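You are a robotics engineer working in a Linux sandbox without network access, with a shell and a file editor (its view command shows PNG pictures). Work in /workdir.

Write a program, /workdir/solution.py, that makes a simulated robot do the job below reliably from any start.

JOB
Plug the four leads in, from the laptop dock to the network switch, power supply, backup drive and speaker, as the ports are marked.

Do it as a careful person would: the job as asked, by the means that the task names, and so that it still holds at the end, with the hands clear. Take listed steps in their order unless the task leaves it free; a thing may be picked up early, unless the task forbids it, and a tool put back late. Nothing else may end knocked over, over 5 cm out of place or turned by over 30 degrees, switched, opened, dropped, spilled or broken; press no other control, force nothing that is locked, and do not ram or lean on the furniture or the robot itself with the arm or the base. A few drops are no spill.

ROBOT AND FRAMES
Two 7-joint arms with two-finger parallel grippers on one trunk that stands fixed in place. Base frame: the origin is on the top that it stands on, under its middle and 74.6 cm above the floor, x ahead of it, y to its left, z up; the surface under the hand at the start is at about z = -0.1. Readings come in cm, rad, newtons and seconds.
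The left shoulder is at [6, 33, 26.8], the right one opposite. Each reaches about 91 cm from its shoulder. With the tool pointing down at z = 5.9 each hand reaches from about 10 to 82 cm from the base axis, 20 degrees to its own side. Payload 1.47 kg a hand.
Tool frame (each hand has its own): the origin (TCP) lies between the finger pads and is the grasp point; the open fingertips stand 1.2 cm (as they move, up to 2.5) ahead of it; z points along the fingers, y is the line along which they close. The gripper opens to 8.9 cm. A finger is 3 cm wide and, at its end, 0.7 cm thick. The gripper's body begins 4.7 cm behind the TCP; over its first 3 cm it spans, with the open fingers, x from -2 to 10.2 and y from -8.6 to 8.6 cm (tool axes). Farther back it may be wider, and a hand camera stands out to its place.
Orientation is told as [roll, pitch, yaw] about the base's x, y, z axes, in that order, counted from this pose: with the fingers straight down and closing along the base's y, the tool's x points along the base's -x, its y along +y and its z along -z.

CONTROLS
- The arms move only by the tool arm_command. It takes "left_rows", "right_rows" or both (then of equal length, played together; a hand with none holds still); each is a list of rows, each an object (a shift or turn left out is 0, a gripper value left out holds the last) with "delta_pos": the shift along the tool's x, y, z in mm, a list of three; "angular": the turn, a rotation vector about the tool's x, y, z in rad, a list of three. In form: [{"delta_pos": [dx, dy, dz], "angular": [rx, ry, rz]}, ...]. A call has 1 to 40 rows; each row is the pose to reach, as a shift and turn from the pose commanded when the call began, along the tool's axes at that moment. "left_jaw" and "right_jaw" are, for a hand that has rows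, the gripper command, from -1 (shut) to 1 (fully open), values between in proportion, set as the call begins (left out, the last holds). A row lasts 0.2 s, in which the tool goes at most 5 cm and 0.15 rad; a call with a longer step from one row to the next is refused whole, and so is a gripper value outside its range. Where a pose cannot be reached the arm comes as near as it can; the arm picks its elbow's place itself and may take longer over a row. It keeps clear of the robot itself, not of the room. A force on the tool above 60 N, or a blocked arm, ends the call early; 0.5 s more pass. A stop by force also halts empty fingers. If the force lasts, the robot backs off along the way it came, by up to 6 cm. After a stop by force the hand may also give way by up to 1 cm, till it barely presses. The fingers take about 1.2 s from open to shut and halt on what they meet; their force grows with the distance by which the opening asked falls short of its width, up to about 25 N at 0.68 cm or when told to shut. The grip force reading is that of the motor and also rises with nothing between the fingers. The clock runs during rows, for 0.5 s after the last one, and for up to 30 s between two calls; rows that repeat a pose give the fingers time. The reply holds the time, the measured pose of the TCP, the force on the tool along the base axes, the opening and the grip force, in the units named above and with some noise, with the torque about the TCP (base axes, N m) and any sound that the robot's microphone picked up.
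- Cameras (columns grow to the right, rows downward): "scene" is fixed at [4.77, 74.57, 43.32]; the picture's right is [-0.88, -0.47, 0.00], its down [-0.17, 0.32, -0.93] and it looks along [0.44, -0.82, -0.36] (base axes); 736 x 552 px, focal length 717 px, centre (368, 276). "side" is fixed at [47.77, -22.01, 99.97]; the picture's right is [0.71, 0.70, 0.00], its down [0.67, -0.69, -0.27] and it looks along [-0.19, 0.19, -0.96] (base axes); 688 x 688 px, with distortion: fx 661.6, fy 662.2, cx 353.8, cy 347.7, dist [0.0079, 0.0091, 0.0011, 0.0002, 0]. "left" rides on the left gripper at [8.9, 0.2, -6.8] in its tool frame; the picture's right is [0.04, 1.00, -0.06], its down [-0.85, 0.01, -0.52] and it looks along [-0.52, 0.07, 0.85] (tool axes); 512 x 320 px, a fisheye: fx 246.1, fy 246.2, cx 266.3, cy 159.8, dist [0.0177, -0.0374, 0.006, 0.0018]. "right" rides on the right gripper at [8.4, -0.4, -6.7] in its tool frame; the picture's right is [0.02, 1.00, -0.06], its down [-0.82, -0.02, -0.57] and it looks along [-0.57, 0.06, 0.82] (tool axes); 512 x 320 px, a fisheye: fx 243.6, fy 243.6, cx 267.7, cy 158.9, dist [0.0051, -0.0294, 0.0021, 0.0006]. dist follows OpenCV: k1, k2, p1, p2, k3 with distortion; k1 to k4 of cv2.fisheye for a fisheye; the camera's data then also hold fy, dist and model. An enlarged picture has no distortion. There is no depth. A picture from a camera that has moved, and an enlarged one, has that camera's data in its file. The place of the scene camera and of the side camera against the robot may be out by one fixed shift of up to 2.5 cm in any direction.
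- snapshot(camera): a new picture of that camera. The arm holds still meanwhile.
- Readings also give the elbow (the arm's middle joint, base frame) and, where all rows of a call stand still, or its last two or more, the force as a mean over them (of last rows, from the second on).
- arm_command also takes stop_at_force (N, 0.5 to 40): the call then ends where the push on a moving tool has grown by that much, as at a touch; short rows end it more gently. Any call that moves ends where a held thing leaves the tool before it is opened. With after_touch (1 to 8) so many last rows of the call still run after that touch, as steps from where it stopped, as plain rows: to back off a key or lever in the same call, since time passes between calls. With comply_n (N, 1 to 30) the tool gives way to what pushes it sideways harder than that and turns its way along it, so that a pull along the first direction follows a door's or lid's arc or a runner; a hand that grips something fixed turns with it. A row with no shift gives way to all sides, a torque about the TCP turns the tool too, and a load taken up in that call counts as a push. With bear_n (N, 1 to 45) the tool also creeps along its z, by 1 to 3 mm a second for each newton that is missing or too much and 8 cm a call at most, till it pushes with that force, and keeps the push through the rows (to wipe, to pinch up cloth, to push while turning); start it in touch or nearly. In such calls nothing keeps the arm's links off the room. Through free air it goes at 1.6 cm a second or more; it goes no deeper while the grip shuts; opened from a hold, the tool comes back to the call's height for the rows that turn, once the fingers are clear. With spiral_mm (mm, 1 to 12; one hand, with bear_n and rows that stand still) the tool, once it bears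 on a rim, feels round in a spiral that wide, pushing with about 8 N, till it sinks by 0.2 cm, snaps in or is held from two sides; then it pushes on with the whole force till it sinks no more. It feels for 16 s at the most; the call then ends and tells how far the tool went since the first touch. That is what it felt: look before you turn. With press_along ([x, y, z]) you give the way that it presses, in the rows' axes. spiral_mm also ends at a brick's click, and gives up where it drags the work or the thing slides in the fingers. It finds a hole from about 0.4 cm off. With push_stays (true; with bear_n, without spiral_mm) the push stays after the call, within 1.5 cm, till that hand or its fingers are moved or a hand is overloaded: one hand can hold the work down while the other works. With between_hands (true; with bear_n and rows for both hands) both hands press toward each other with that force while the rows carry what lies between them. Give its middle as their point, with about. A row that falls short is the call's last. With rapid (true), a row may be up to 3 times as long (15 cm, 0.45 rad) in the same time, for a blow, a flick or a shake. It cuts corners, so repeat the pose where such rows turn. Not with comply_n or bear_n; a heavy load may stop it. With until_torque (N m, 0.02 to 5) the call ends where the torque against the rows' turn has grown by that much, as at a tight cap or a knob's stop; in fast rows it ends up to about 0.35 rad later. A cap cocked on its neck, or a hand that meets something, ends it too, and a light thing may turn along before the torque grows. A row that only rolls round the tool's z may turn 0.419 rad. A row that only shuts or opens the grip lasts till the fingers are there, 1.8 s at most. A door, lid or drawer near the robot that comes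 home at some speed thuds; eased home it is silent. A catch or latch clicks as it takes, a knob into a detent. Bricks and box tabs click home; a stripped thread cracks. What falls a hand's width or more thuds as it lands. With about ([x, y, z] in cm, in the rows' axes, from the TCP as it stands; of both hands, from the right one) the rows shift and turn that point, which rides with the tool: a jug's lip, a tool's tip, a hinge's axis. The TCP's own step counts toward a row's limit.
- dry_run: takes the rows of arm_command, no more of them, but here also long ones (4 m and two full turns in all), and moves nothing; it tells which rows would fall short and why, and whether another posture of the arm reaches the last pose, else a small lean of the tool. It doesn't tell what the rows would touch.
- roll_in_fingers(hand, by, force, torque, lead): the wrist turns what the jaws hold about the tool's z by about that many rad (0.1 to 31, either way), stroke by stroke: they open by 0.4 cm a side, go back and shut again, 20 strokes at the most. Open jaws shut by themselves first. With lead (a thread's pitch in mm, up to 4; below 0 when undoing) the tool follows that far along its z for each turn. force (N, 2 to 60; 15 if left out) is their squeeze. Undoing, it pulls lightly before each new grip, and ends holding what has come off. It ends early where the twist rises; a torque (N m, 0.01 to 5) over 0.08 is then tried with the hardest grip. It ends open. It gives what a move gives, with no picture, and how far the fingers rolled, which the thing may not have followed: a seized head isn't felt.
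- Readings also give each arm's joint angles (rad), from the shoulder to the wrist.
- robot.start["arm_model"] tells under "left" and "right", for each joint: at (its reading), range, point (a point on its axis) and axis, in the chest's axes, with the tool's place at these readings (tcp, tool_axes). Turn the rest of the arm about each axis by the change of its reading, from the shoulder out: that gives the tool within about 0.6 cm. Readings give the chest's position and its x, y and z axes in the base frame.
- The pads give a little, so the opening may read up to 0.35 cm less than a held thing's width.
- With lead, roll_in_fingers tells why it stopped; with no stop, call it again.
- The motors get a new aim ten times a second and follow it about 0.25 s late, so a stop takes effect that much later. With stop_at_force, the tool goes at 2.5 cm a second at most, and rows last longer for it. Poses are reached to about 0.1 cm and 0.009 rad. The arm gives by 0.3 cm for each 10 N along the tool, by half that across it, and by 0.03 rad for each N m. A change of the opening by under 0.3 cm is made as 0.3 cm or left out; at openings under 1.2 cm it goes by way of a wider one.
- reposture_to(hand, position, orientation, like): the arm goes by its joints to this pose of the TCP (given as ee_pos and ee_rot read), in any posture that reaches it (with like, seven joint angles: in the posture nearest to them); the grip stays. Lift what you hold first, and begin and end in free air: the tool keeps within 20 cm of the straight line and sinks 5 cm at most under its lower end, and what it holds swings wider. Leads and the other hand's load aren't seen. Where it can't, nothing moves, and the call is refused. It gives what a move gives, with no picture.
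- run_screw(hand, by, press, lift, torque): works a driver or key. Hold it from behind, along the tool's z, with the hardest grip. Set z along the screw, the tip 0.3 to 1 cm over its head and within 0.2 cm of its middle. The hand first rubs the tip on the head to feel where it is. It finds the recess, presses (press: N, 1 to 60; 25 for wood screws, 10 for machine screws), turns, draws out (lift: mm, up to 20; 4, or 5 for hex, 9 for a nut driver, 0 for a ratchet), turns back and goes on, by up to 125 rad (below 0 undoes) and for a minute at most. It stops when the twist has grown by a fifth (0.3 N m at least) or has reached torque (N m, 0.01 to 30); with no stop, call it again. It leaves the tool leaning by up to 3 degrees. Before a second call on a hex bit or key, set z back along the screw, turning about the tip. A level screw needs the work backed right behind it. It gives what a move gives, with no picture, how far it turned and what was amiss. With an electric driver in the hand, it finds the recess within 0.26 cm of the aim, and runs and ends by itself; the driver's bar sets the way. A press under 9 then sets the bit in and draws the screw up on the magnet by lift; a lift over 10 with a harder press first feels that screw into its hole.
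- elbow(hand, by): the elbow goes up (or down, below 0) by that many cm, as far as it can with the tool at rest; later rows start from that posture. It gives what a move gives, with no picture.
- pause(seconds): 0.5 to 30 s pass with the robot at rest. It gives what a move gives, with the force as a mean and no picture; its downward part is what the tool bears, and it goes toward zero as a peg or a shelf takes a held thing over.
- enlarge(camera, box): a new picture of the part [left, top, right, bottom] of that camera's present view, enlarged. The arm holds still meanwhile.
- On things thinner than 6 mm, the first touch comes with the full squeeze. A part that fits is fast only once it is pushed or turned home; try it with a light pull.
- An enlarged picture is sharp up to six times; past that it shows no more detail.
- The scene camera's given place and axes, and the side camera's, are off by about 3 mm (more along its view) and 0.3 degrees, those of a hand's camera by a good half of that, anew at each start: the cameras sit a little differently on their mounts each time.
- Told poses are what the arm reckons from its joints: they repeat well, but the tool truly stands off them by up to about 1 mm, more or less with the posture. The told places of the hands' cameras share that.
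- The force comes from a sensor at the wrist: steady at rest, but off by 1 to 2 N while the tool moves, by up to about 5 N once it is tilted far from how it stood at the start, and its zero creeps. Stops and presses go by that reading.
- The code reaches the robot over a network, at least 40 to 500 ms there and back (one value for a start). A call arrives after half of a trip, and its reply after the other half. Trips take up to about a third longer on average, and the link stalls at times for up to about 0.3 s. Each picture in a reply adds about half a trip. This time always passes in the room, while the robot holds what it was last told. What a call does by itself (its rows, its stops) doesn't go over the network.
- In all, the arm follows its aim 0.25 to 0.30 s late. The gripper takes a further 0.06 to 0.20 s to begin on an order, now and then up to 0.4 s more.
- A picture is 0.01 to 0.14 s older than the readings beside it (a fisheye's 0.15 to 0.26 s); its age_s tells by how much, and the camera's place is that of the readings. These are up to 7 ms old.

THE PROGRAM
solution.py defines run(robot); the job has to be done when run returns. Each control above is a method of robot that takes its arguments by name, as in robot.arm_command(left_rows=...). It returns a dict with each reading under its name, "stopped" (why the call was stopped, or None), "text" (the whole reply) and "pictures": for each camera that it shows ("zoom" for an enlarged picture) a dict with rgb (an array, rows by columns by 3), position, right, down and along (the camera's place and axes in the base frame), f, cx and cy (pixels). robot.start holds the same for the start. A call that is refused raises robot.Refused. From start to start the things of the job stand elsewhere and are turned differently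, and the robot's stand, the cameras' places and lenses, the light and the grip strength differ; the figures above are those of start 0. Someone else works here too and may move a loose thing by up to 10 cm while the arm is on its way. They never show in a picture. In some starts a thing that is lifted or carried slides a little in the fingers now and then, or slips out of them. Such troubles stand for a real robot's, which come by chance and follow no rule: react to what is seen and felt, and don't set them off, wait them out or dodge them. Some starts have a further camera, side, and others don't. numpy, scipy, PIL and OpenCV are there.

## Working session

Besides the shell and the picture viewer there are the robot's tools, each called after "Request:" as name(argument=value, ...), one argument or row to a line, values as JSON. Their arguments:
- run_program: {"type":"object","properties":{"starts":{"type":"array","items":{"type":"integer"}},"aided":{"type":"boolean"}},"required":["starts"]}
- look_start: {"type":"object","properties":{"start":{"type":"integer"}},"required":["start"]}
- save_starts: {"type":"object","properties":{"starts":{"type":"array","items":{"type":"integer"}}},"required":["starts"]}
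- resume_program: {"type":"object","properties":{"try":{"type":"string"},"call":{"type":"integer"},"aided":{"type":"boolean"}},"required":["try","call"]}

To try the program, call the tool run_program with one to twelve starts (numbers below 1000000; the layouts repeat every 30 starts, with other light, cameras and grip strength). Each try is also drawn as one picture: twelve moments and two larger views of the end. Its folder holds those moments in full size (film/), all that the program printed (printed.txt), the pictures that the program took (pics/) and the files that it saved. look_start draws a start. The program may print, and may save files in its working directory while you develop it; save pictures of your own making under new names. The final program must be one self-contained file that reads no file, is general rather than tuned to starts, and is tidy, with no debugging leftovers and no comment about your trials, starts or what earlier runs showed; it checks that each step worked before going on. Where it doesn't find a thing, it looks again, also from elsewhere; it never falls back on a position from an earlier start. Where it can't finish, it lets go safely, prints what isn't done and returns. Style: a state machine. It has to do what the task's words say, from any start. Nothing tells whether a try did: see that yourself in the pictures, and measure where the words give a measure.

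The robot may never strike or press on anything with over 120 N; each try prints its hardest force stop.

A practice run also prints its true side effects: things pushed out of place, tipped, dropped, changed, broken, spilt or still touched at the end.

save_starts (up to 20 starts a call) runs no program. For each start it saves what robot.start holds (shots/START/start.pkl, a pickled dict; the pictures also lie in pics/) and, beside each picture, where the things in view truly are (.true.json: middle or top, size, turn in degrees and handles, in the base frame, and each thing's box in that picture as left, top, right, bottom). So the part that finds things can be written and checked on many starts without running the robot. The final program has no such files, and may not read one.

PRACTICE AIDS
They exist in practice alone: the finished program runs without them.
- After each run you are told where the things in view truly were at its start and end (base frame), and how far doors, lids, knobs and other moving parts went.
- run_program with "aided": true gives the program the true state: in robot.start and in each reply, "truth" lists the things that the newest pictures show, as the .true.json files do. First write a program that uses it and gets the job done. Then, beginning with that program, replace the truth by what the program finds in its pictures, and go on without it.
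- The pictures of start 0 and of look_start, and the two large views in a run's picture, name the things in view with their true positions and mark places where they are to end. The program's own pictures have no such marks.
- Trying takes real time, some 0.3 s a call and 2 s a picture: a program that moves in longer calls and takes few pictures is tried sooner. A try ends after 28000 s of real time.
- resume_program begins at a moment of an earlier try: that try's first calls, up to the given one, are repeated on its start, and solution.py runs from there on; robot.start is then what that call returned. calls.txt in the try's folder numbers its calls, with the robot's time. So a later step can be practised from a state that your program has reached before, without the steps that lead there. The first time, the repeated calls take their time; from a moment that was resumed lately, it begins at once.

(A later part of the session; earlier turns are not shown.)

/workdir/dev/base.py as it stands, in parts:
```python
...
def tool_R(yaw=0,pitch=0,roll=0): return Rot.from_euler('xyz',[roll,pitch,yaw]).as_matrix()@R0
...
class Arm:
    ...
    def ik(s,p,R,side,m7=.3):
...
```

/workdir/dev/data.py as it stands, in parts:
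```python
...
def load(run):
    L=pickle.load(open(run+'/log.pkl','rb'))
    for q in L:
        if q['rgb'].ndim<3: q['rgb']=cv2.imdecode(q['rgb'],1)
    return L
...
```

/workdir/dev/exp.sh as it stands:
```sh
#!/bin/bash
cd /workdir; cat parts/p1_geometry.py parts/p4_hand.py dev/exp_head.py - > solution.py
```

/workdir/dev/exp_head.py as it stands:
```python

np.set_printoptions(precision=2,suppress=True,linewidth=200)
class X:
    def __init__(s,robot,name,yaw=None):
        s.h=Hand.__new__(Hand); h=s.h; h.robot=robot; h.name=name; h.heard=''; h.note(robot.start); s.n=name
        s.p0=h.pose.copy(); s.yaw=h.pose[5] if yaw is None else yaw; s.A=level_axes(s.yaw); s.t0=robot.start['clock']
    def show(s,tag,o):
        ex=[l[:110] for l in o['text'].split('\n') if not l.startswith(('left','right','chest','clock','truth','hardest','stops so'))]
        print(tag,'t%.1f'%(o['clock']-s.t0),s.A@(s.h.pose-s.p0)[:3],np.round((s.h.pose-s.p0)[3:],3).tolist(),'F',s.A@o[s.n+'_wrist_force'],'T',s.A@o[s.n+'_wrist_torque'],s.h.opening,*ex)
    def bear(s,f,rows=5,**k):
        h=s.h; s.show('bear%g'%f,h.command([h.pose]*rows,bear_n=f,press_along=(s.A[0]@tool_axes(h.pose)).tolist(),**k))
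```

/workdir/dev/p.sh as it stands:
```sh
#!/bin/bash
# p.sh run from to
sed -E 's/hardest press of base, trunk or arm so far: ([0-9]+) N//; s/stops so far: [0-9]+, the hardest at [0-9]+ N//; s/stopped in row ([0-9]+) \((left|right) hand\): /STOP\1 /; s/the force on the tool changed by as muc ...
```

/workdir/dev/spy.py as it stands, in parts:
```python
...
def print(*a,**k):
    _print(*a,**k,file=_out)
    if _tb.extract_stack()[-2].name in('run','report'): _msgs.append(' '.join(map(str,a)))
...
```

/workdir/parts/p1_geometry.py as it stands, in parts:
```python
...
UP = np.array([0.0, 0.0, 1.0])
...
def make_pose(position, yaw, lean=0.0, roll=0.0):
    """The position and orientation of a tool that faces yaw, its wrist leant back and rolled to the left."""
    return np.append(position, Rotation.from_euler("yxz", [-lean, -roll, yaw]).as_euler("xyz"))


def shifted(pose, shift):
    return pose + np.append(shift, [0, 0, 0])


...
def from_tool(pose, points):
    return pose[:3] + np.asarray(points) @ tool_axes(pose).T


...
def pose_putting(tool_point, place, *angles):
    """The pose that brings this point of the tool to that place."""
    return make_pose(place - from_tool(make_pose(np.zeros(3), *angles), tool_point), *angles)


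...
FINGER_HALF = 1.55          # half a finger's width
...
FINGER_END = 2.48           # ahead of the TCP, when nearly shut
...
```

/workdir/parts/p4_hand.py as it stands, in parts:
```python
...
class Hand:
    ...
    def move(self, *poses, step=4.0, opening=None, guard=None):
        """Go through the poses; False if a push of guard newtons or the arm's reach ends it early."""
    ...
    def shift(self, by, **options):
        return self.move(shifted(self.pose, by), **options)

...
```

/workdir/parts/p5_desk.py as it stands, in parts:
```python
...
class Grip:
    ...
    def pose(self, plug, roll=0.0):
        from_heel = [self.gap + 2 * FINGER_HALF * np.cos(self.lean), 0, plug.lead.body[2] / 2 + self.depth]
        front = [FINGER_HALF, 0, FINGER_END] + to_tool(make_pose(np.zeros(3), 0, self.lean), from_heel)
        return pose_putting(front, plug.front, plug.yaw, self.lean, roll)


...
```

```bash
cd /workdir && for r in 82 62; do n=$(grep -n -m1 "hardest press\|pressed\|blocked" runs/019_start$r/trace.txt | cut -d: -f1); echo "## $r line $n"; dev/p.sh 019_$r | grep -n -E " E-(4|5|6)[0-9]" | head -3 | cut -c1-150; done; dev/p.sh 019_62 | awk '/== gauge_port.*speaker/{p=1} p' | grep -v "^ pic" | head -70 | cut -c1-110
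```

```text
## 82 line 844
726: 635 r [-6.65 6.62 1.68] [ 0.01 -0.42 0.38] [ 0.4 -0.21 -0.5 ] 1.2 {g8} E-41 J2.9,0.0
755: 663 r [ 0.12 -0.14 6.79] [ 0. -0.48 0.02] [-0.11 -0.6 -0.8 ] 2.35  E-40 J2.8,0.1
757: 665 r [ 0.12 -0.14 9.18] [ 0. -0.48 0.02] [ 0.3 -0.3 -0.5] 2.35  E-40 J2.8,0.2
## 62 line 414
320: 261 r [-2.2 0.08 -0.04] [-0.01 -0.42 -0.02] [ 0.2 0.2 -0.3] 1.22 {g8} E-42 J2.7,0.1
325: 265 r [-1.01 0.05 -0.06] [ 0. -0.42 -0.02] [ 0.77 1.42 -0.3 ] 1.22 {g3.5} E-41 J2.7,0.0 STOP15 touch
326: 266 r [-0.56 0.07 -0.2 ] [ 0.01 -0.41 -0.03] [-9.42 0.79 2.2 ] 1.22 {'bear_n': np.float64(10.0)} E-41 J2.7,0.0
== gauge_port call 235 t 422 pic 59 sound speaker
 237 r [ 43.35 -36.05 12.67] [-0.01 -0.17 -0.02] [0.1 0.3 0.1] 8.9  E-24 J2.2,-0.8
 gauge ('sound', array([ 0.04, -33.45, 2.9 ]), 0.97)
== sight_plug call 238 t 425 pic 60 sound speaker
 239 r [ 45.18 -28.7 17.98] [ 0.01 -0. 0.62] [ 0.2 0.1 -0.2] 8.9  E-22 J1.8,-1.1
 clutter 0.05
== pick call 240 t 429 pic 61 sound speaker
 241 r [ 44.35 -29.23 17.66] [-0. -0.11 0.62] [ 0.6 0.1 -0.1] 2.21  E-24 J2.0,-1.0
 242 r [ 42.53 -30.31 17.14] [ 0.01 -0.32 0.62] [0.5 0.3 0.3] 2.21  E-33 J2.2,-0.7
 243 r [ 41.83 -30.84 16.88] [-0. -0.41 0.62] [ 0.9 0.1 -0.4] 2.21  E-39 J2.3,-0.6
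 244 r [ 41.74 -30.83 16.43] [ 0. -0.42 0.62] [0.4 0.3 0.3] 2.21  E-39 J2.3,-0.6
 245 r [ 41.74 -30.83 16.44] [ 0. -0.42 0.62] [0.7 0.2 0.4] 2.21  E-39 J2.3,-0.6
 246 r [ 41.8 -30.9 6.98] [ 0. -0.42 0.62] [0.4 0.2 0.3] 2.21 {g7.0} E-29 J2.6,-0.6
 247 r [ 41.77 -30.85 3.44] [ 0. -0.42 0.62] [0.4 0.1 0.3] 2.21 {g7.0} E-28 J2.6,-0.7
 248 r [ 41.78 -30.87 2.64] [ 0. -0.42 0.62] [0.3 0.1 1. ] 2.21 {g3.5} E-28 J2.7,-0.7 STOP11 touch
 249 r [ 41.79 -30.87 2.64] [ 0. -0.42 0.62] [0.4 0.1 0.5] 2.21  E-28 J2.7,-0.7
 250 r [ 41.74 -30.87 2.67] [ 0. -0.42 0.62] [-0.3 0.6 1.9] 1.22  E-28 J2.7,-0.7
 touch [-0.2 -0.13 -0.13 -0.14 -0.17 -0.16 -0.16 -0.2 ]
== carry call 250 t 454 pic 61 sound speaker
 251 r [-2.22 4.91 -0.79] [ 0. -0.42 0.62] [ 0.2 0.1 -0.2] 1.22 {g8} E-29 J2.6,-0.7
 252 r [-2.12 4.9 0.88] [ 0. -0.42 0.62] [ 0.6 0.01 -0.3 ] 1.22 {g8} E-29 J2.6,-0.6
 253 r [-2.2 4.97 1.67] [ 0. -0.42 0.62] [ 0.5 0.21 -0.1 ] 1.22 {g8} E-29 J2.6,-0.6
 254 r [-2.23 3.21 1.68] [ 0. -0.42 0.41] [0.29 0.61 0.1 ] 1.22 {g8} E-31 J2.6,-0.5
 255 r [-2.2 1.68 1.76] [ 0. -0.42 0.19] [0.29 0.41 0.1 ] 1.22 {g8} E-33 J2.7,-0.3
 256 r [-2.19 1.68 1.76] [ 0. -0.42 0.19] [0.29 0.41 0.1 ] 1.22 {'by': 10} E-33 J2.7,-0.3
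 257 r [-2.2 -0.07 1.67] [ 0. -0.42 -0.02] [ 0.1 0.1 -0.3] 1.22 {g8} E-34 J2.6,-0.2
 258 r [-2.19 -0.02 1.67] [ 0. -0.42 -0.02] [ 0.29 0.51 -0.2 ] 1.22 {'by': 10} E-34 J2.6,-0.2
 259 r [-2.23 -0.07 0.89] [ 0. -0.41 -0.02] [0.19 0.3 0. ] 1.22 {g8} E-34 J2.7,-0.2
 260 r [-2.24 -0.06 0.88] [ 0. -0.41 -0.02] [0.09 0.4 0. ] 1.22 {'by': 10} E-34 J2.7,-0.2
 261 r [-2.2 0.08 -0.04] [-0.01 -0.42 -0.02] [ 0.2 0.2 -0.3] 1.22 {g8} E-42 J2.7,0.1
 262 r [-2.19 0.05 -0.01] [-0.01 -0.42 -0.02] [ 0.19 0.4 -0.1 ] 1.22 {'by': 10} E-39 J2.7,-0.0
 263 r [-2.19 0.05 -0.01] [-0.01 -0.42 -0.02] [ 0.19 0.3 -0.2 ] 1.22  E-39 J2.7,-0.0
 264 r [-2.19 0.04 -0.01] [-0.01 -0.42 -0.02] [ 0.29 0.41 -0.3 ] 1.22 {'by': 10} E-39 J2.7,-0.0
== push_home call 264 t 470 pic 61 sound speaker
 265 r [-1.01 0.05 -0.06] [ 0. -0.42 -0.02] [ 0.77 1.42 -0.3 ] 1.22 {g3.5} E-41 J2.7,0.0 STOP15 touch
 266 r [-0.56 0.07 -0.2 ] [ 0.01 -0.41 -0.03] [-9.42 0.79 2.2 ] 1.22 {'bear_n': np.float64(10.0)} E-41 J2.7,0.
 267 r [-0.51 0.1 -0.3 ] [ 0.01 -0.4 -0.03] [-18.01 0.3 5.6 ] 1.22 {'bear_n': np.float64(18.0)} E-41 J2.7,0.1
 268 r [-0.48 0.11 -0.31] [ 0.01 -0.39 -0.03] [-26.38 -0.99 14.3 ] 1.22 {'bear_n': np.float64(26.0)} E-41 J2.7
 269 r [-0.46 0.12 -0.31] [ 0.01 -0.39 -0.03] [-32.49 -1.03 20.7 ] 1.22 {'bear_n': np.float64(34.0)} E-41 J2.7
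 270 r [-0.03 0.1 -0.5 ] [ 0.01 -0.38 -0.04] [-42.24 -3.15 19.2 ] 1.22 {'bear_n': np.float64(42.0)} E-42 J2.7,
 271 r [ 0.03 0.03 -0.5 ] [ 0.01 -0.49 -0.02] [ 4.33 3. -6.4 ] 1.15 {'bear_n': np.float64(1.0)} E-45 J2.7,0.2
 272 r [ 0.03 0.04 -0.5 ] [ 0.01 -0.49 -0.02] [0.09 0.4 0.1 ] 2.37  E-45 J2.7,0.2
 273 r [ 0.01 -0.04 2.06] [ 0.01 -0.5 -0.03] [ 0.29 0.51 -0.1 ] 2.37  E-39 J2.6,-0.0
 274 r [ 0. -0.03 2.05] [ 0.01 -0.5 -0.03] [0.19 0.3 0.2 ] 2.37 {'by': 10} E-39 J2.6,-0.0
 275 r [0.06 0.02 4.26] [ 0.01 -0.49 -0.03] [0.29 0.41 0.2 ] 2.37  E-45 J2.8,0.2
 276 r [0.05 0.06 4.23] [ 0.01 -0.49 -0.03] [0.29 0.31 0.3 ] 2.37 {'by': 10} E-40 J2.8,0.1
 277 r [0.04 0.02 6.6 ] [ 0.01 -0.49 -0.03] [-0.1 -0. -0.2] 2.37  E-44 J2.8,0.3
 278 r [0.07 0.06 6.54] [ 0.01 -0.48 -0.02] [0.1 0. 0.5] 2.37 {'by': 10} E-40 J2.9,0.1
 279 r [-0.01 0.02 8.99] [ 0.01 -0.49 -0.03] [ 0.49 0.41 -0.4 ] 2.37  E-42 J2.8,0.3
 280 r [0.03 0.04 9.02] [ 0.01 -0.49 -0.03] [0.29 0.31 0.2 ] 2.37 {'by': 10} E-40 J2.9,0.2
 281 r [-0.05 0.04 11.3 ] [ 0.01 -0.49 -0.03] [ 0.3 0.11 -0.1 ] 2.37  E-41 J2.9,0.3
 282 r [-0.01 0. 11.31] [ 0.01 -0.49 -0.03] [-0.01 0.3 0.2 ] 2.37 {'by': 10} E-40 J2.9,0.3
 283 r [ 0.06 -0.01 12.51] [ 0.01 -0.48 -0.02] [0.19 0.3 0.1 ] 2.37  E-40 J2.8,0.4
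 284 r [ 0.05 -0.01 12.48] [ 0.01 -0.48 -0.02] [-0. 0.1 0. ] 2.37 {'by': 10} E-39 J2.9,0.3
== check_seat call 284 t 501 pic 61 sound speaker
 285 r [ 44.73 -35.82 17.58] [ 0. -0.39 -0.02] [0.1 0.4 0.1] 8.9  E-40 J2.8,0.5
 286 r [ 44.76 -35.83 17.59] [ 0. -0.39 -0.02] [0.2 0.4 0.1] 8.9 {'by': 10} E-37 J2.8,0.4
 287 r [ 46.79 -36.01 17.43] [ 0.01 -0.19 -0.02] [ 0.2 0.4 -0.1] 8.9  E-37 J2.5,0.7
 288 r [ 46.78 -36.01 17.45] [ 0.01 -0.2 -0.02] [0.2 0.4 0. ] 8.9 {'by': 10} E-37 J2.5,0.7
 289 r [ 48.59 -36.19 17.43] [ 0. 0. -0.02] [0.4 0.1 0. ] 8.9  E-37 J2.3,0.9
 290 r [ 48.58 -36.17 17.41] [ 0. -0. -0.02] [ 0.2 0.1 -0.2] 8.9 {'by': 10} E-37 J2.3,0.9
 291 r [ 48.58 -36.17 17.41] [ 0. -0. -0.02] [ 0. 0.2 -0.2] 8.9  E-37 J2.3,0.9
 292 r [ 48.58 -36.17 17.41] [ 0. -0. -0.02] [ 0. 0.2 -0.2] 8.9 {'by': 10} E-37 J2.3,0.9
 seat sound 0.32
== regrip call 293 t 510 pic 62 sound speaker
 295 r [ 48.63 -36.21 17.84] [ 0. 0.01 -0.02] [ 0. 0. -0.4] 2.21  E-37 J2.3,1.0
 296 r [ 48.62 -36.21 17.83] [ 0. 0.01 -0.02] [ 0. 0.1 -0.2] 2.21 {'by': 10} E-37 J2.3,1.0
 297 r [ 46. -35.83 17.8 ] [-0.15 -0.14 0.04] [ 0. -0.4 -0.1] 2.21  E-42 J2.5,0.9
 298 r [ 46.01 -35.84 17.77] [-0.15 -0.13 0.04] [ 0.1 0.2 -0.2] 2.21 {'by': 10} E-39 J2.5,0.8
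 299 r [ 43.41 -35.44 17.88] [-0.29 -0.26 0.09] [-0.1 0.6 -0.6] 2.21  E-42 J2.7,0.8
```

```bash
cd /workdir && sed -n '414p' runs/019_start62/trace.txt | cut -c1-300; dev/p.sh 019_62 404 420 | cut -c1-120; echo;  dev/p.sh 019_88 | awk '/== gauge_port.*speaker/{p=1} p' | grep -v "^ [0-9]* [lr] \|take_stock\|find_plug" | head -30 | cut -c1-170; dev/p.sh 019_88 | awk '/== pick.*speaker/{p=1} p' | head -44 | cut -c1-120
```

```text
    350 r [ 29.35 -22.64  26.41] [ 0.01 -0.01 -0.03] [-0.2  0.  -0.4] 8.9 {} E-52 J2.6,1.4 the right forearm leant on something, up to 255 N stopped in row 6 (right hand): the arm was blocked (forearm on something outside); the commanded pose is now the measured one
 340 r [ 35.68 -31.88 24.63] [ 0. -0.01 -0.02] [-0.1 0.1 -0.2] 8.9  E-50 J2.5,1.4
 pic | 64
 342 r [52.54 -7. 25.94] [ 0. -0.01 -0.02] [-0.2 0.2 -0.3] 8.9  E-24 J1.7,1.2
 pic | 65 | s [44.54 3.71] -0.13 m0.60
 pic | 66
 345 r [ 51.78 -34.31 26.19] [ 0. 0. -0.03] [ 0.1 0.4 -0.3] 8.9  E-36 J2.0,1.2
 pic | 67
 347 r [ 29.04 -10.45 25.65] [ 0. 0. -0.03] [ 0.2 -0.2 -0.4] 8.9  E-45 J2.4,1.3
 pic | 68 | s [44.52 3.88] -0.08 m0.66
 pic | 69 | s [44.66 3.98] -0.05 m0.67
 350 r [ 29.35 -22.64 26.41] [ 0.01 -0.01 -0.03] [-0.2 0. -0.4] 8.9  E-52 J2.6,1.4 the right forearm leant on something,
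 pic | 70
 352 r [ 46.59 -19.83 25.92] [ 0. -0.01 -0.02] [ 0. 0. -0.3] 8.9  E-38 J2.1,1.2
 pic | 71
 354 r [ 46.43 -21.1 25.86] [-0. 0.01 -0.02] [-0.1 0.1 0. ] 8.9  E-39 J2.1,1.2
 pic | 72
 356 r [ 27.12 -22.94 28.16] [ 0. -0.02 -0.01] [ 0.1 0.1 -0.3] 8.9  E-52 J2.6,1.5 the right forearm leant on something, 

== gauge_port call 248 t 493 pic 61 sound speaker
== free_plug call 249 t 496 pic 61 sound speaker
 pic | 61 | s [ 35.46 -25.12] 0.15 m0.88
 pic | 62 | s [ 31.81 -32.34] -0.87 m0.85
 pic | 63 | s [ 31.84 -32.37] -0.88 m0.85
== gauge_port call 266 t 532 pic 64 sound speaker
== free_plug call 267 t 535 pic 64 sound speaker
 pic | 64 | s [ 31.78 -32.36] -0.88 m0.85
 pic | 65 | s [ 30.68 -28.05] -0.84 m0.85
 pic | 66 | s [ 30.63 -28.06] -0.85 m0.84
== gauge_port call 284 t 567 pic 67 sound speaker
== free_plug call 285 t 570 pic 67 sound speaker
 pic | 67 | s [ 30.62 -28.08] -0.83 m0.86
 pic | 68 | s [ 27.07 -25.6 ] -0.89 m0.86
 pic | 69 | s [ 27.05 -25.63] -0.90 m0.85
== gauge_port call 302 t 603 pic 70 sound speaker
== free_plug call 303 t 606 pic 70 sound speaker
 pic | 70 | s [ 27.05 -25.58] -0.88 m0.85
 pic | 71 | s [ 27.67 -21.68] -0.61 m0.87
 pic | 72 | s [ 27.69 -21.71] -0.61 m0.84
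== gauge_port call 320 t 638 pic 73 sound speaker
== free_plug call 321 t 641 pic 73 sound speaker
 pic | 73 | s [ 27.66 -21.68] -0.59 m0.85
 pic | 74 | s [ 23.25 -23.04] -0.99 m0.88
 pic | 75 | s [ 23.25 -23.05] -0.98 m0.83
== gauge_port call 338 t 673 pic 76 sound speaker
== free_plug call 339 t 676 pic 76 sound speaker
 pic | 76 | s [ 23.26 -23.13] -0.96 m0.85
 pic | 77 | s [ 23.59 -20.96] -0.92 m0.87
 pic | 78 | s [ 23.57 -20.97] -0.92 m0.81
== pick call 415 t 813 pic 95 sound speaker
 416 r [ 25.44 -23.59 9.98] [ 0.01 -0.1 -0.98] [ 0.3 0. -0.2] 2.17  E-15 J2.7,-0.9
 417 r [ 23.68 -21.09 7.97] [-0.01 -0.32 -0.98] [-0.3 -0.3 -0.4] 2.17  E-12 J2.7,-0.9
 418 r [ 22.86 -20. 6.95] [ 0. -0.42 -0.98] [-0.1 -0.4 -0.5] 2.17  E-11 J2.6,-1.0
 419 r [ 22.88 -20.01 6.55] [ 0.01 -0.42 -0.99] [ 0.1 -0.1 -0.6] 2.17  E-11 J2.6,-0.9
 420 r [ 22.89 -20. 6.55] [ 0.01 -0.42 -0.99] [ 0. 0. -0.8] 2.17  E-11 J2.6,-0.9
 421 r [ 22.81 -20.05 3.59] [ 0. -0.42 -0.98] [-0.1 -0.3 -0.8] 2.17 {g7.0} E-10 J2.7,-0.9
 422 r [ 22.85 -20.05 2.79] [ 0. -0.42 -0.98] [-0.1 -0.3 0.1] 2.17 {g3.5} E-10 J2.7,-0.9 STOP11 touch
 423 r [ 22.85 -20.05 2.79] [ 0. -0.42 -0.98] [ 0. -0.2 0.1] 2.17  E-10 J2.7,-0.9
 424 r [ 22.82 -20.05 2.88] [ 0. -0.42 -0.98] [ 0.4 -0.6 0. ] 1.16  E-10 J2.7,-0.9
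 touch [-0.02 -0.03 -0.02 -0.02 -0.04 -0.04 -0.02 -0.03 -0.02 -0.03 -0.04 -0.04 -0.04 -0.05 -0.03 -0.02 -0.05]
== carry call 424 t 830 pic 95 sound speaker
 425 r [-17.06 11.66 -0.4 ] [ 0. -0.42 -0.98] [ 0.08 -0.49 -0.6 ] 1.16 {g8} E-11 J2.7,-0.9
 426 r [-16.92 11.55 1.3 ] [ 0. -0.42 -0.98] [ 0.24 -0.26 -0.5 ] 1.16 {g8} E-11 J2.7,-0.9
 427 r [-17. 11.7 2.1] [ 0. -0.42 -0.98] [-0.08 -0.11 -0.8 ] 1.16 {g8} E-11 J2.6,-1.0
 428 r [-15.42 10.33 2.07] [-0.07 -0.41 -0.87] [ 0.16 -0.38 -0.4 ] 1.16 {g8} E-11 J2.6,-0.9
 429 r [-13.93 9.22 2.13] [-0.13 -0.41 -0.77] [ 0.26 -0.36 -1. ] 1.16 {g8} E-10 J2.6,-0.9
 430 r [-12.31 7.92 2.09] [-0.2 -0.4 -0.64] [-0.15 -0.33 -0.9 ] 1.16 {g8} E-10 J2.6,-0.8
 431 r [-10.81 6.72 2.12] [-0.27 -0.38 -0.53] [ 0.02 -0.1 -0.8 ] 1.16 {g8} E-10 J2.6,-0.8
 432 r [-9.18 5.52 2.04] [-0.34 -0.38 -0.42] [ 0.18 0.13 -0.8 ] 1.16 {g8} E-9 J2.5,-0.7
 433 r [-7.64 4.23 2.1 ] [-0.41 -0.37 -0.31] [ 0.11 -0.08 -0.9 ] 1.16 {g8} E-9 J2.5,-0.7
 434 r [-6.07 3.13 2.11] [-0.48 -0.37 -0.19] [ 0.03 -0.2 -0.8 ] 1.16 {g8} E-9 J2.5,-0.6
 435 r [-4.55 1.77 2.11] [-0.54 -0.36 -0.08] [ 0.05 -0.3 -1.2 ] 1.16 {g8} E-9 J2.5,-0.6
 436 r [-3.04 0.67 2.09] [-0.61 -0.34 0.03] [-0.33 -0.46 -1. ] 1.16 {g8} E-9 J2.5,-0.5
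 437 r [-2.21 -0.01 2.13] [-0.65 -0.34 0.09] [ 0.08 0.11 -1.1 ] 1.16 {g8} E-8 J2.5,-0.5
 438 r [-2.13 0.01 0.68] [-0.64 -0.34 0.09] [ 0.34 -0.25 -1. ] 1.16 {g8} E-8 J2.5,-0.4
 439 r [-2.13 0.02 0.71] [-0.64 -0.34 0.09] [ 0.11 -0.08 -1.2 ] 1.16 {'by': -5} E-6 J2.6,-0.6
 440 r [-2.25 -0.08 -0.02] [-0.65 -0.34 0.09] [ 0.43 -0.13 -1.3 ] 1.16 {g8} E-6 J2.6,-0.6
 441 r [-2.16 0.08 0. ] [-0.65 -0.34 0.09] [ 0.11 -0.08 -1. ] 1.16  E-6 J2.6,-0.6
== push_home call 441 t 854 pic 95 sound speaker
 442 r [-0.94 0.01 0.01] [-0.65 -0.34 0.1 ] [ 0.21 -0.07 -1.6 ] 1.16 {g3.5} E-6 J2.6,-0.5 STOP16 touch
 443 r [-0.47 0.02 0.02] [-0.64 -0.34 0.09] [-9.85 2.08 1.5 ] 1.16 {'bear_n': np.float64(10.0)} E-6 J2.5,-0.5
 444 r [-0.32 0. 0.01] [-0.64 -0.33 0.09] [-17.7 2.46 2.1 ] 1.16 {'bear_n': np.float64(18.0)} E-6 J2.5,-0.6
 445 r [-0.18 -0.04 -0.04] [-0.64 -0.32 0.08] [-25.46 2.85 4.1 ] 1.16 {'bear_n': np.float64(26.0)} E-6 J2.5,-0.6
 446 r [ 0.25 -0.04 -0.06] [-0.63 -0.3 0.07] [-34.17 4.81 4.4 ] 1.16 {'bear_n': np.float64(34.0)} E-6 J2.5,-0.6 heard: s
 447 r [-0. 0.02 0.03] [-0.66 -0.39 0.13] [ 0.26 -0.97 -5.2 ] 1.16 {'bear_n': np.float64(2.5)} E-6 J2.6,-0.5
 448 r [-0. 0.02 0.03] [-0.66 -0.39 0.13] [ 0.08 -0.49 -1.2 ] 2.36  E-6 J2.6,-0.5
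 449 r [-0.03 0.13 2.5 ] [-0.66 -0.4 0.13] [ 0.05 -0.3 -1.3 ] 2.36  E-6 J2.6,-0.5
 450 r [-0.04 -0.03 4.75] [-0.66 -0.39 0.13] [-0.1 -0.02 -1.1 ] 2.36  E-6 J2.6,-0.6
 451 r [0.06 0.05 7.08] [-0.66 -0.39 0.13] [ 0.13 -0.18 -1.3 ] 2.36  E-6 J2.5,-0.6
 452 r [-0.01 0.04 9.49] [-0.67 -0.39 0.14] [ 0.05 -0.3 -1.4 ] 2.36  E-6 J2.5,-0.7
 453 r [-0.01 -0.02 11.85] [-0.66 -0.39 0.13] [ 0.28 0.15 -1.2 ] 2.36  E-7 J2.5,-0.7
 454 r [ 0.05 0.01 13.04] [-0.66 -0.39 0.13] [ 0.33 -0.15 -1.3 ] 2.36  E-7 J2.5,-0.8
== check_seat call 454 t 878 pic 95 sound speaker
```

```bash
cd /workdir && dev/exp.sh <<'E'
def run(robot):
    x=X(robot,'right',-0.02); h=x.h; M=np.array([46.55,-35.92,2.83]); A=x.A
    h.move(shifted(h.pose,[-3,0,3]),opening=1.2)
    for lean,roll,up in((0,0,6),(0,0,0),(0.1,0,0),(0.1,.3,0),(0.16,0,-.5)):
        P=lambda d:pose_putting([FINGER_HALF,0,FINGER_END-.6],M-d*A[0]+up*UP,-.02,lean,roll)
        h.move(P(8.5),step=2); h.move(P(2.5),step=.1,guard=3)
        print(lean,roll,up,'heel',A@(from_tool(h.pose,[FINGER_HALF,0,FINGER_END-.6])-M),h.joints,h.elbow)
        h.move(P(8.5),step=2)
    h.move(make_pose([39,-21.3,9.5],-.02),step=2); h.move(make_pose([47,-21.4,9.5],-.02),step=.1,guard=3); print('drive',A@(h.pose[:3]-M))
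    h.shift([-3,0,0])
E
```

```text
(no output)
```

Request:
resume_program(
  try="019_start62",
  call=237,
)

```text
start 62: the program ran to its end; ended at 495 s after 21 calls; force stops 0; side effects: none; picture: runs/020_start62/film.png
truly, at the start (base frame, cm): network lead middle [30.0, 16.3, 0.0]; network plug middle [42.0, 0.2, 0.4], turned -92.0 degrees; network plug middle [43.2, 31.5, 0.4], turned -92.0 degrees; power lead middle [26.1, 10.4, 0.3]; power plug middle [33.2, 6.4, 0.3], turned -109.0 degrees; power plug middle [34.4, 13.4, 0.3], turned -70.0 degrees; drive lead middle [36.0, -15.0, 0.0]; drive plug middle [41.2, -14.4, 0.2], turned -139.0 degrees; drive plug middle [43.5, -21.1, 0.2], turned -93.0 degrees; sound lead middle [32.8, -15.1, 0.0]; sound plug middle [45.1, 3.8, 0.3], turned -91.0 degrees; sound plug middle [43.1, -29.9, 0.3], turned -50.0 degrees
truly, at the end (base frame, cm): network lead middle [34.2, 15.3, 0.7]; network plug middle [46.3, -0.1, 2.7], turned -90.0 degrees; network plug middle [47.1, 31.2, 2.8], turned -91.0 degrees; power lead middle [39.0, 10.5, 1.3]; power plug middle [46.2, 4.3, 2.8], turned -92.0 degrees; power plug middle [46.4, 16.7, 2.7], turned -92.0 degrees; drive lead middle [38.6, -14.6, 1.7]; drive plug middle [45.8, -8.9, 2.7], turned -93.0 degrees; drive plug middle [45.6, -21.3, 2.7], turned -91.0 degrees; sound lead middle [32.8, -14.4, 0.1]; sound plug middle [45.0, 4.0, 0.3], turned -96.0 degrees; sound plug middle [43.1, -29.9, 0.3], turned -55.0 degrees
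0 0 6 heel [-2.98  0.04  5.94] [-2.361, -0.691, 1.937, 1.976, -2.367, -1.03, -0.766] [23.81, -22.31, 48.19]
0 0 0 heel [-6.86  0.06 -0.  ] [-2.367, -0.661, 2.007, 2.192, -2.285, -0.834, -0.899] [23.41, -22.58, 48.61]
0.1 0 0 heel [-5.85  0.06  0.  ] [-2.33, -0.586, 1.981, 2.265, -2.236, -0.726, -0.963] [21.77, -23.31, 50.1]
0.1 0.3 0 heel [-5.85  0.01 -0.05] [-1.983, -0.824, 1.81, 2.232, -2.323, -0.707, -0.665] [19.59, -14.6, 45.8]
0.16 0 -0.5 heel [-5.29 -0.06 -0.54] [-2.339, -0.55, 1.984, 2.316, -2.162, -0.661, -1.054] [21.31, -24.01, 50.71]
drive [-1.28 14.51  6.63]
```

```bash
cd /workdir && python - <<'E'
import sys; sys.path.insert(0,'dev')
from base import *
s=pickle.load(open('shots/0/start.pkl','rb')); A=Arm(s,'right')
for z in (2,5,9,14):
    o=[]
    for d in (13,16,19,22,26,30,36):
        q,e,el=A.ik(np.array([6+d,-33,z]),tool_R(1.5),-1)
        if e>.3: q,e,el=A.ik(np.array([6+d,-33,z]),tool_R(1.5),1)
        o.append(f'd{d}: J4 {q[3]:.2f} J6 {q[5]:.2f} e{e:.1f} ex{el[0]:.0f}')
    print(z,' | '.join(o))
E
```

```text
2 d13: J4 2.92 J6 -0.34 e0.0 ex8 | d16: J4 2.84 J6 -0.37 e0.0 ex11 | d19: J4 2.75 J6 -0.41 e0.0 ex13 | d22: J4 2.63 J6 -0.42 e0.0 ex15 | d26: J4 2.47 J6 -0.46 e0.0 ex18 | d30: J4 2.32 J6 -0.51 e0.0 ex20 | d36: J4 2.10 J6 -0.63 e0.0 ex24
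5 d13: J4 2.92 J6 -0.49 e0.0 ex4 | d16: J4 2.82 J6 -0.49 e0.0 ex7 | d19: J4 2.71 J6 -0.49 e0.0 ex10 | d22: J4 2.61 J6 -0.51 e0.0 ex12 | d26: J4 2.47 J6 -0.56 e0.0 ex15 | d30: J4 2.37 J6 -0.69 e0.0 ex19 | d36: J4 2.08 J6 -0.68 e0.0 ex22
9 d13: J4 3.04 J6 2.03 e3.1 ex-4 | d16: J4 2.79 J6 -0.66 e0.0 ex3 | d19: J4 2.69 J6 -0.65 e0.0 ex6 | d22: J4 2.59 J6 -0.65 e0.0 ex9 | d26: J4 2.44 J6 -0.68 e0.0 ex12 | d30: J4 2.30 J6 -0.71 e0.0 ex16 | d36: J4 2.06 J6 -0.78 e0.0 ex20
14 d13: J4 3.04 J6 2.00 e0.8 ex-6 | d16: J4 3.04 J6 1.76 e0.0 ex-10 | d19: J4 3.04 J6 1.22 e0.0 ex-16 | d22: J4 2.98 J6 1.03 e0.0 ex-13 | d26: J4 2.40 J6 -0.83 e0.0 ex9 | d30: J4 2.25 J6 -0.85 e0.0 ex13 | d36: J4 2.02 J6 -0.91 e0.0 ex18
```

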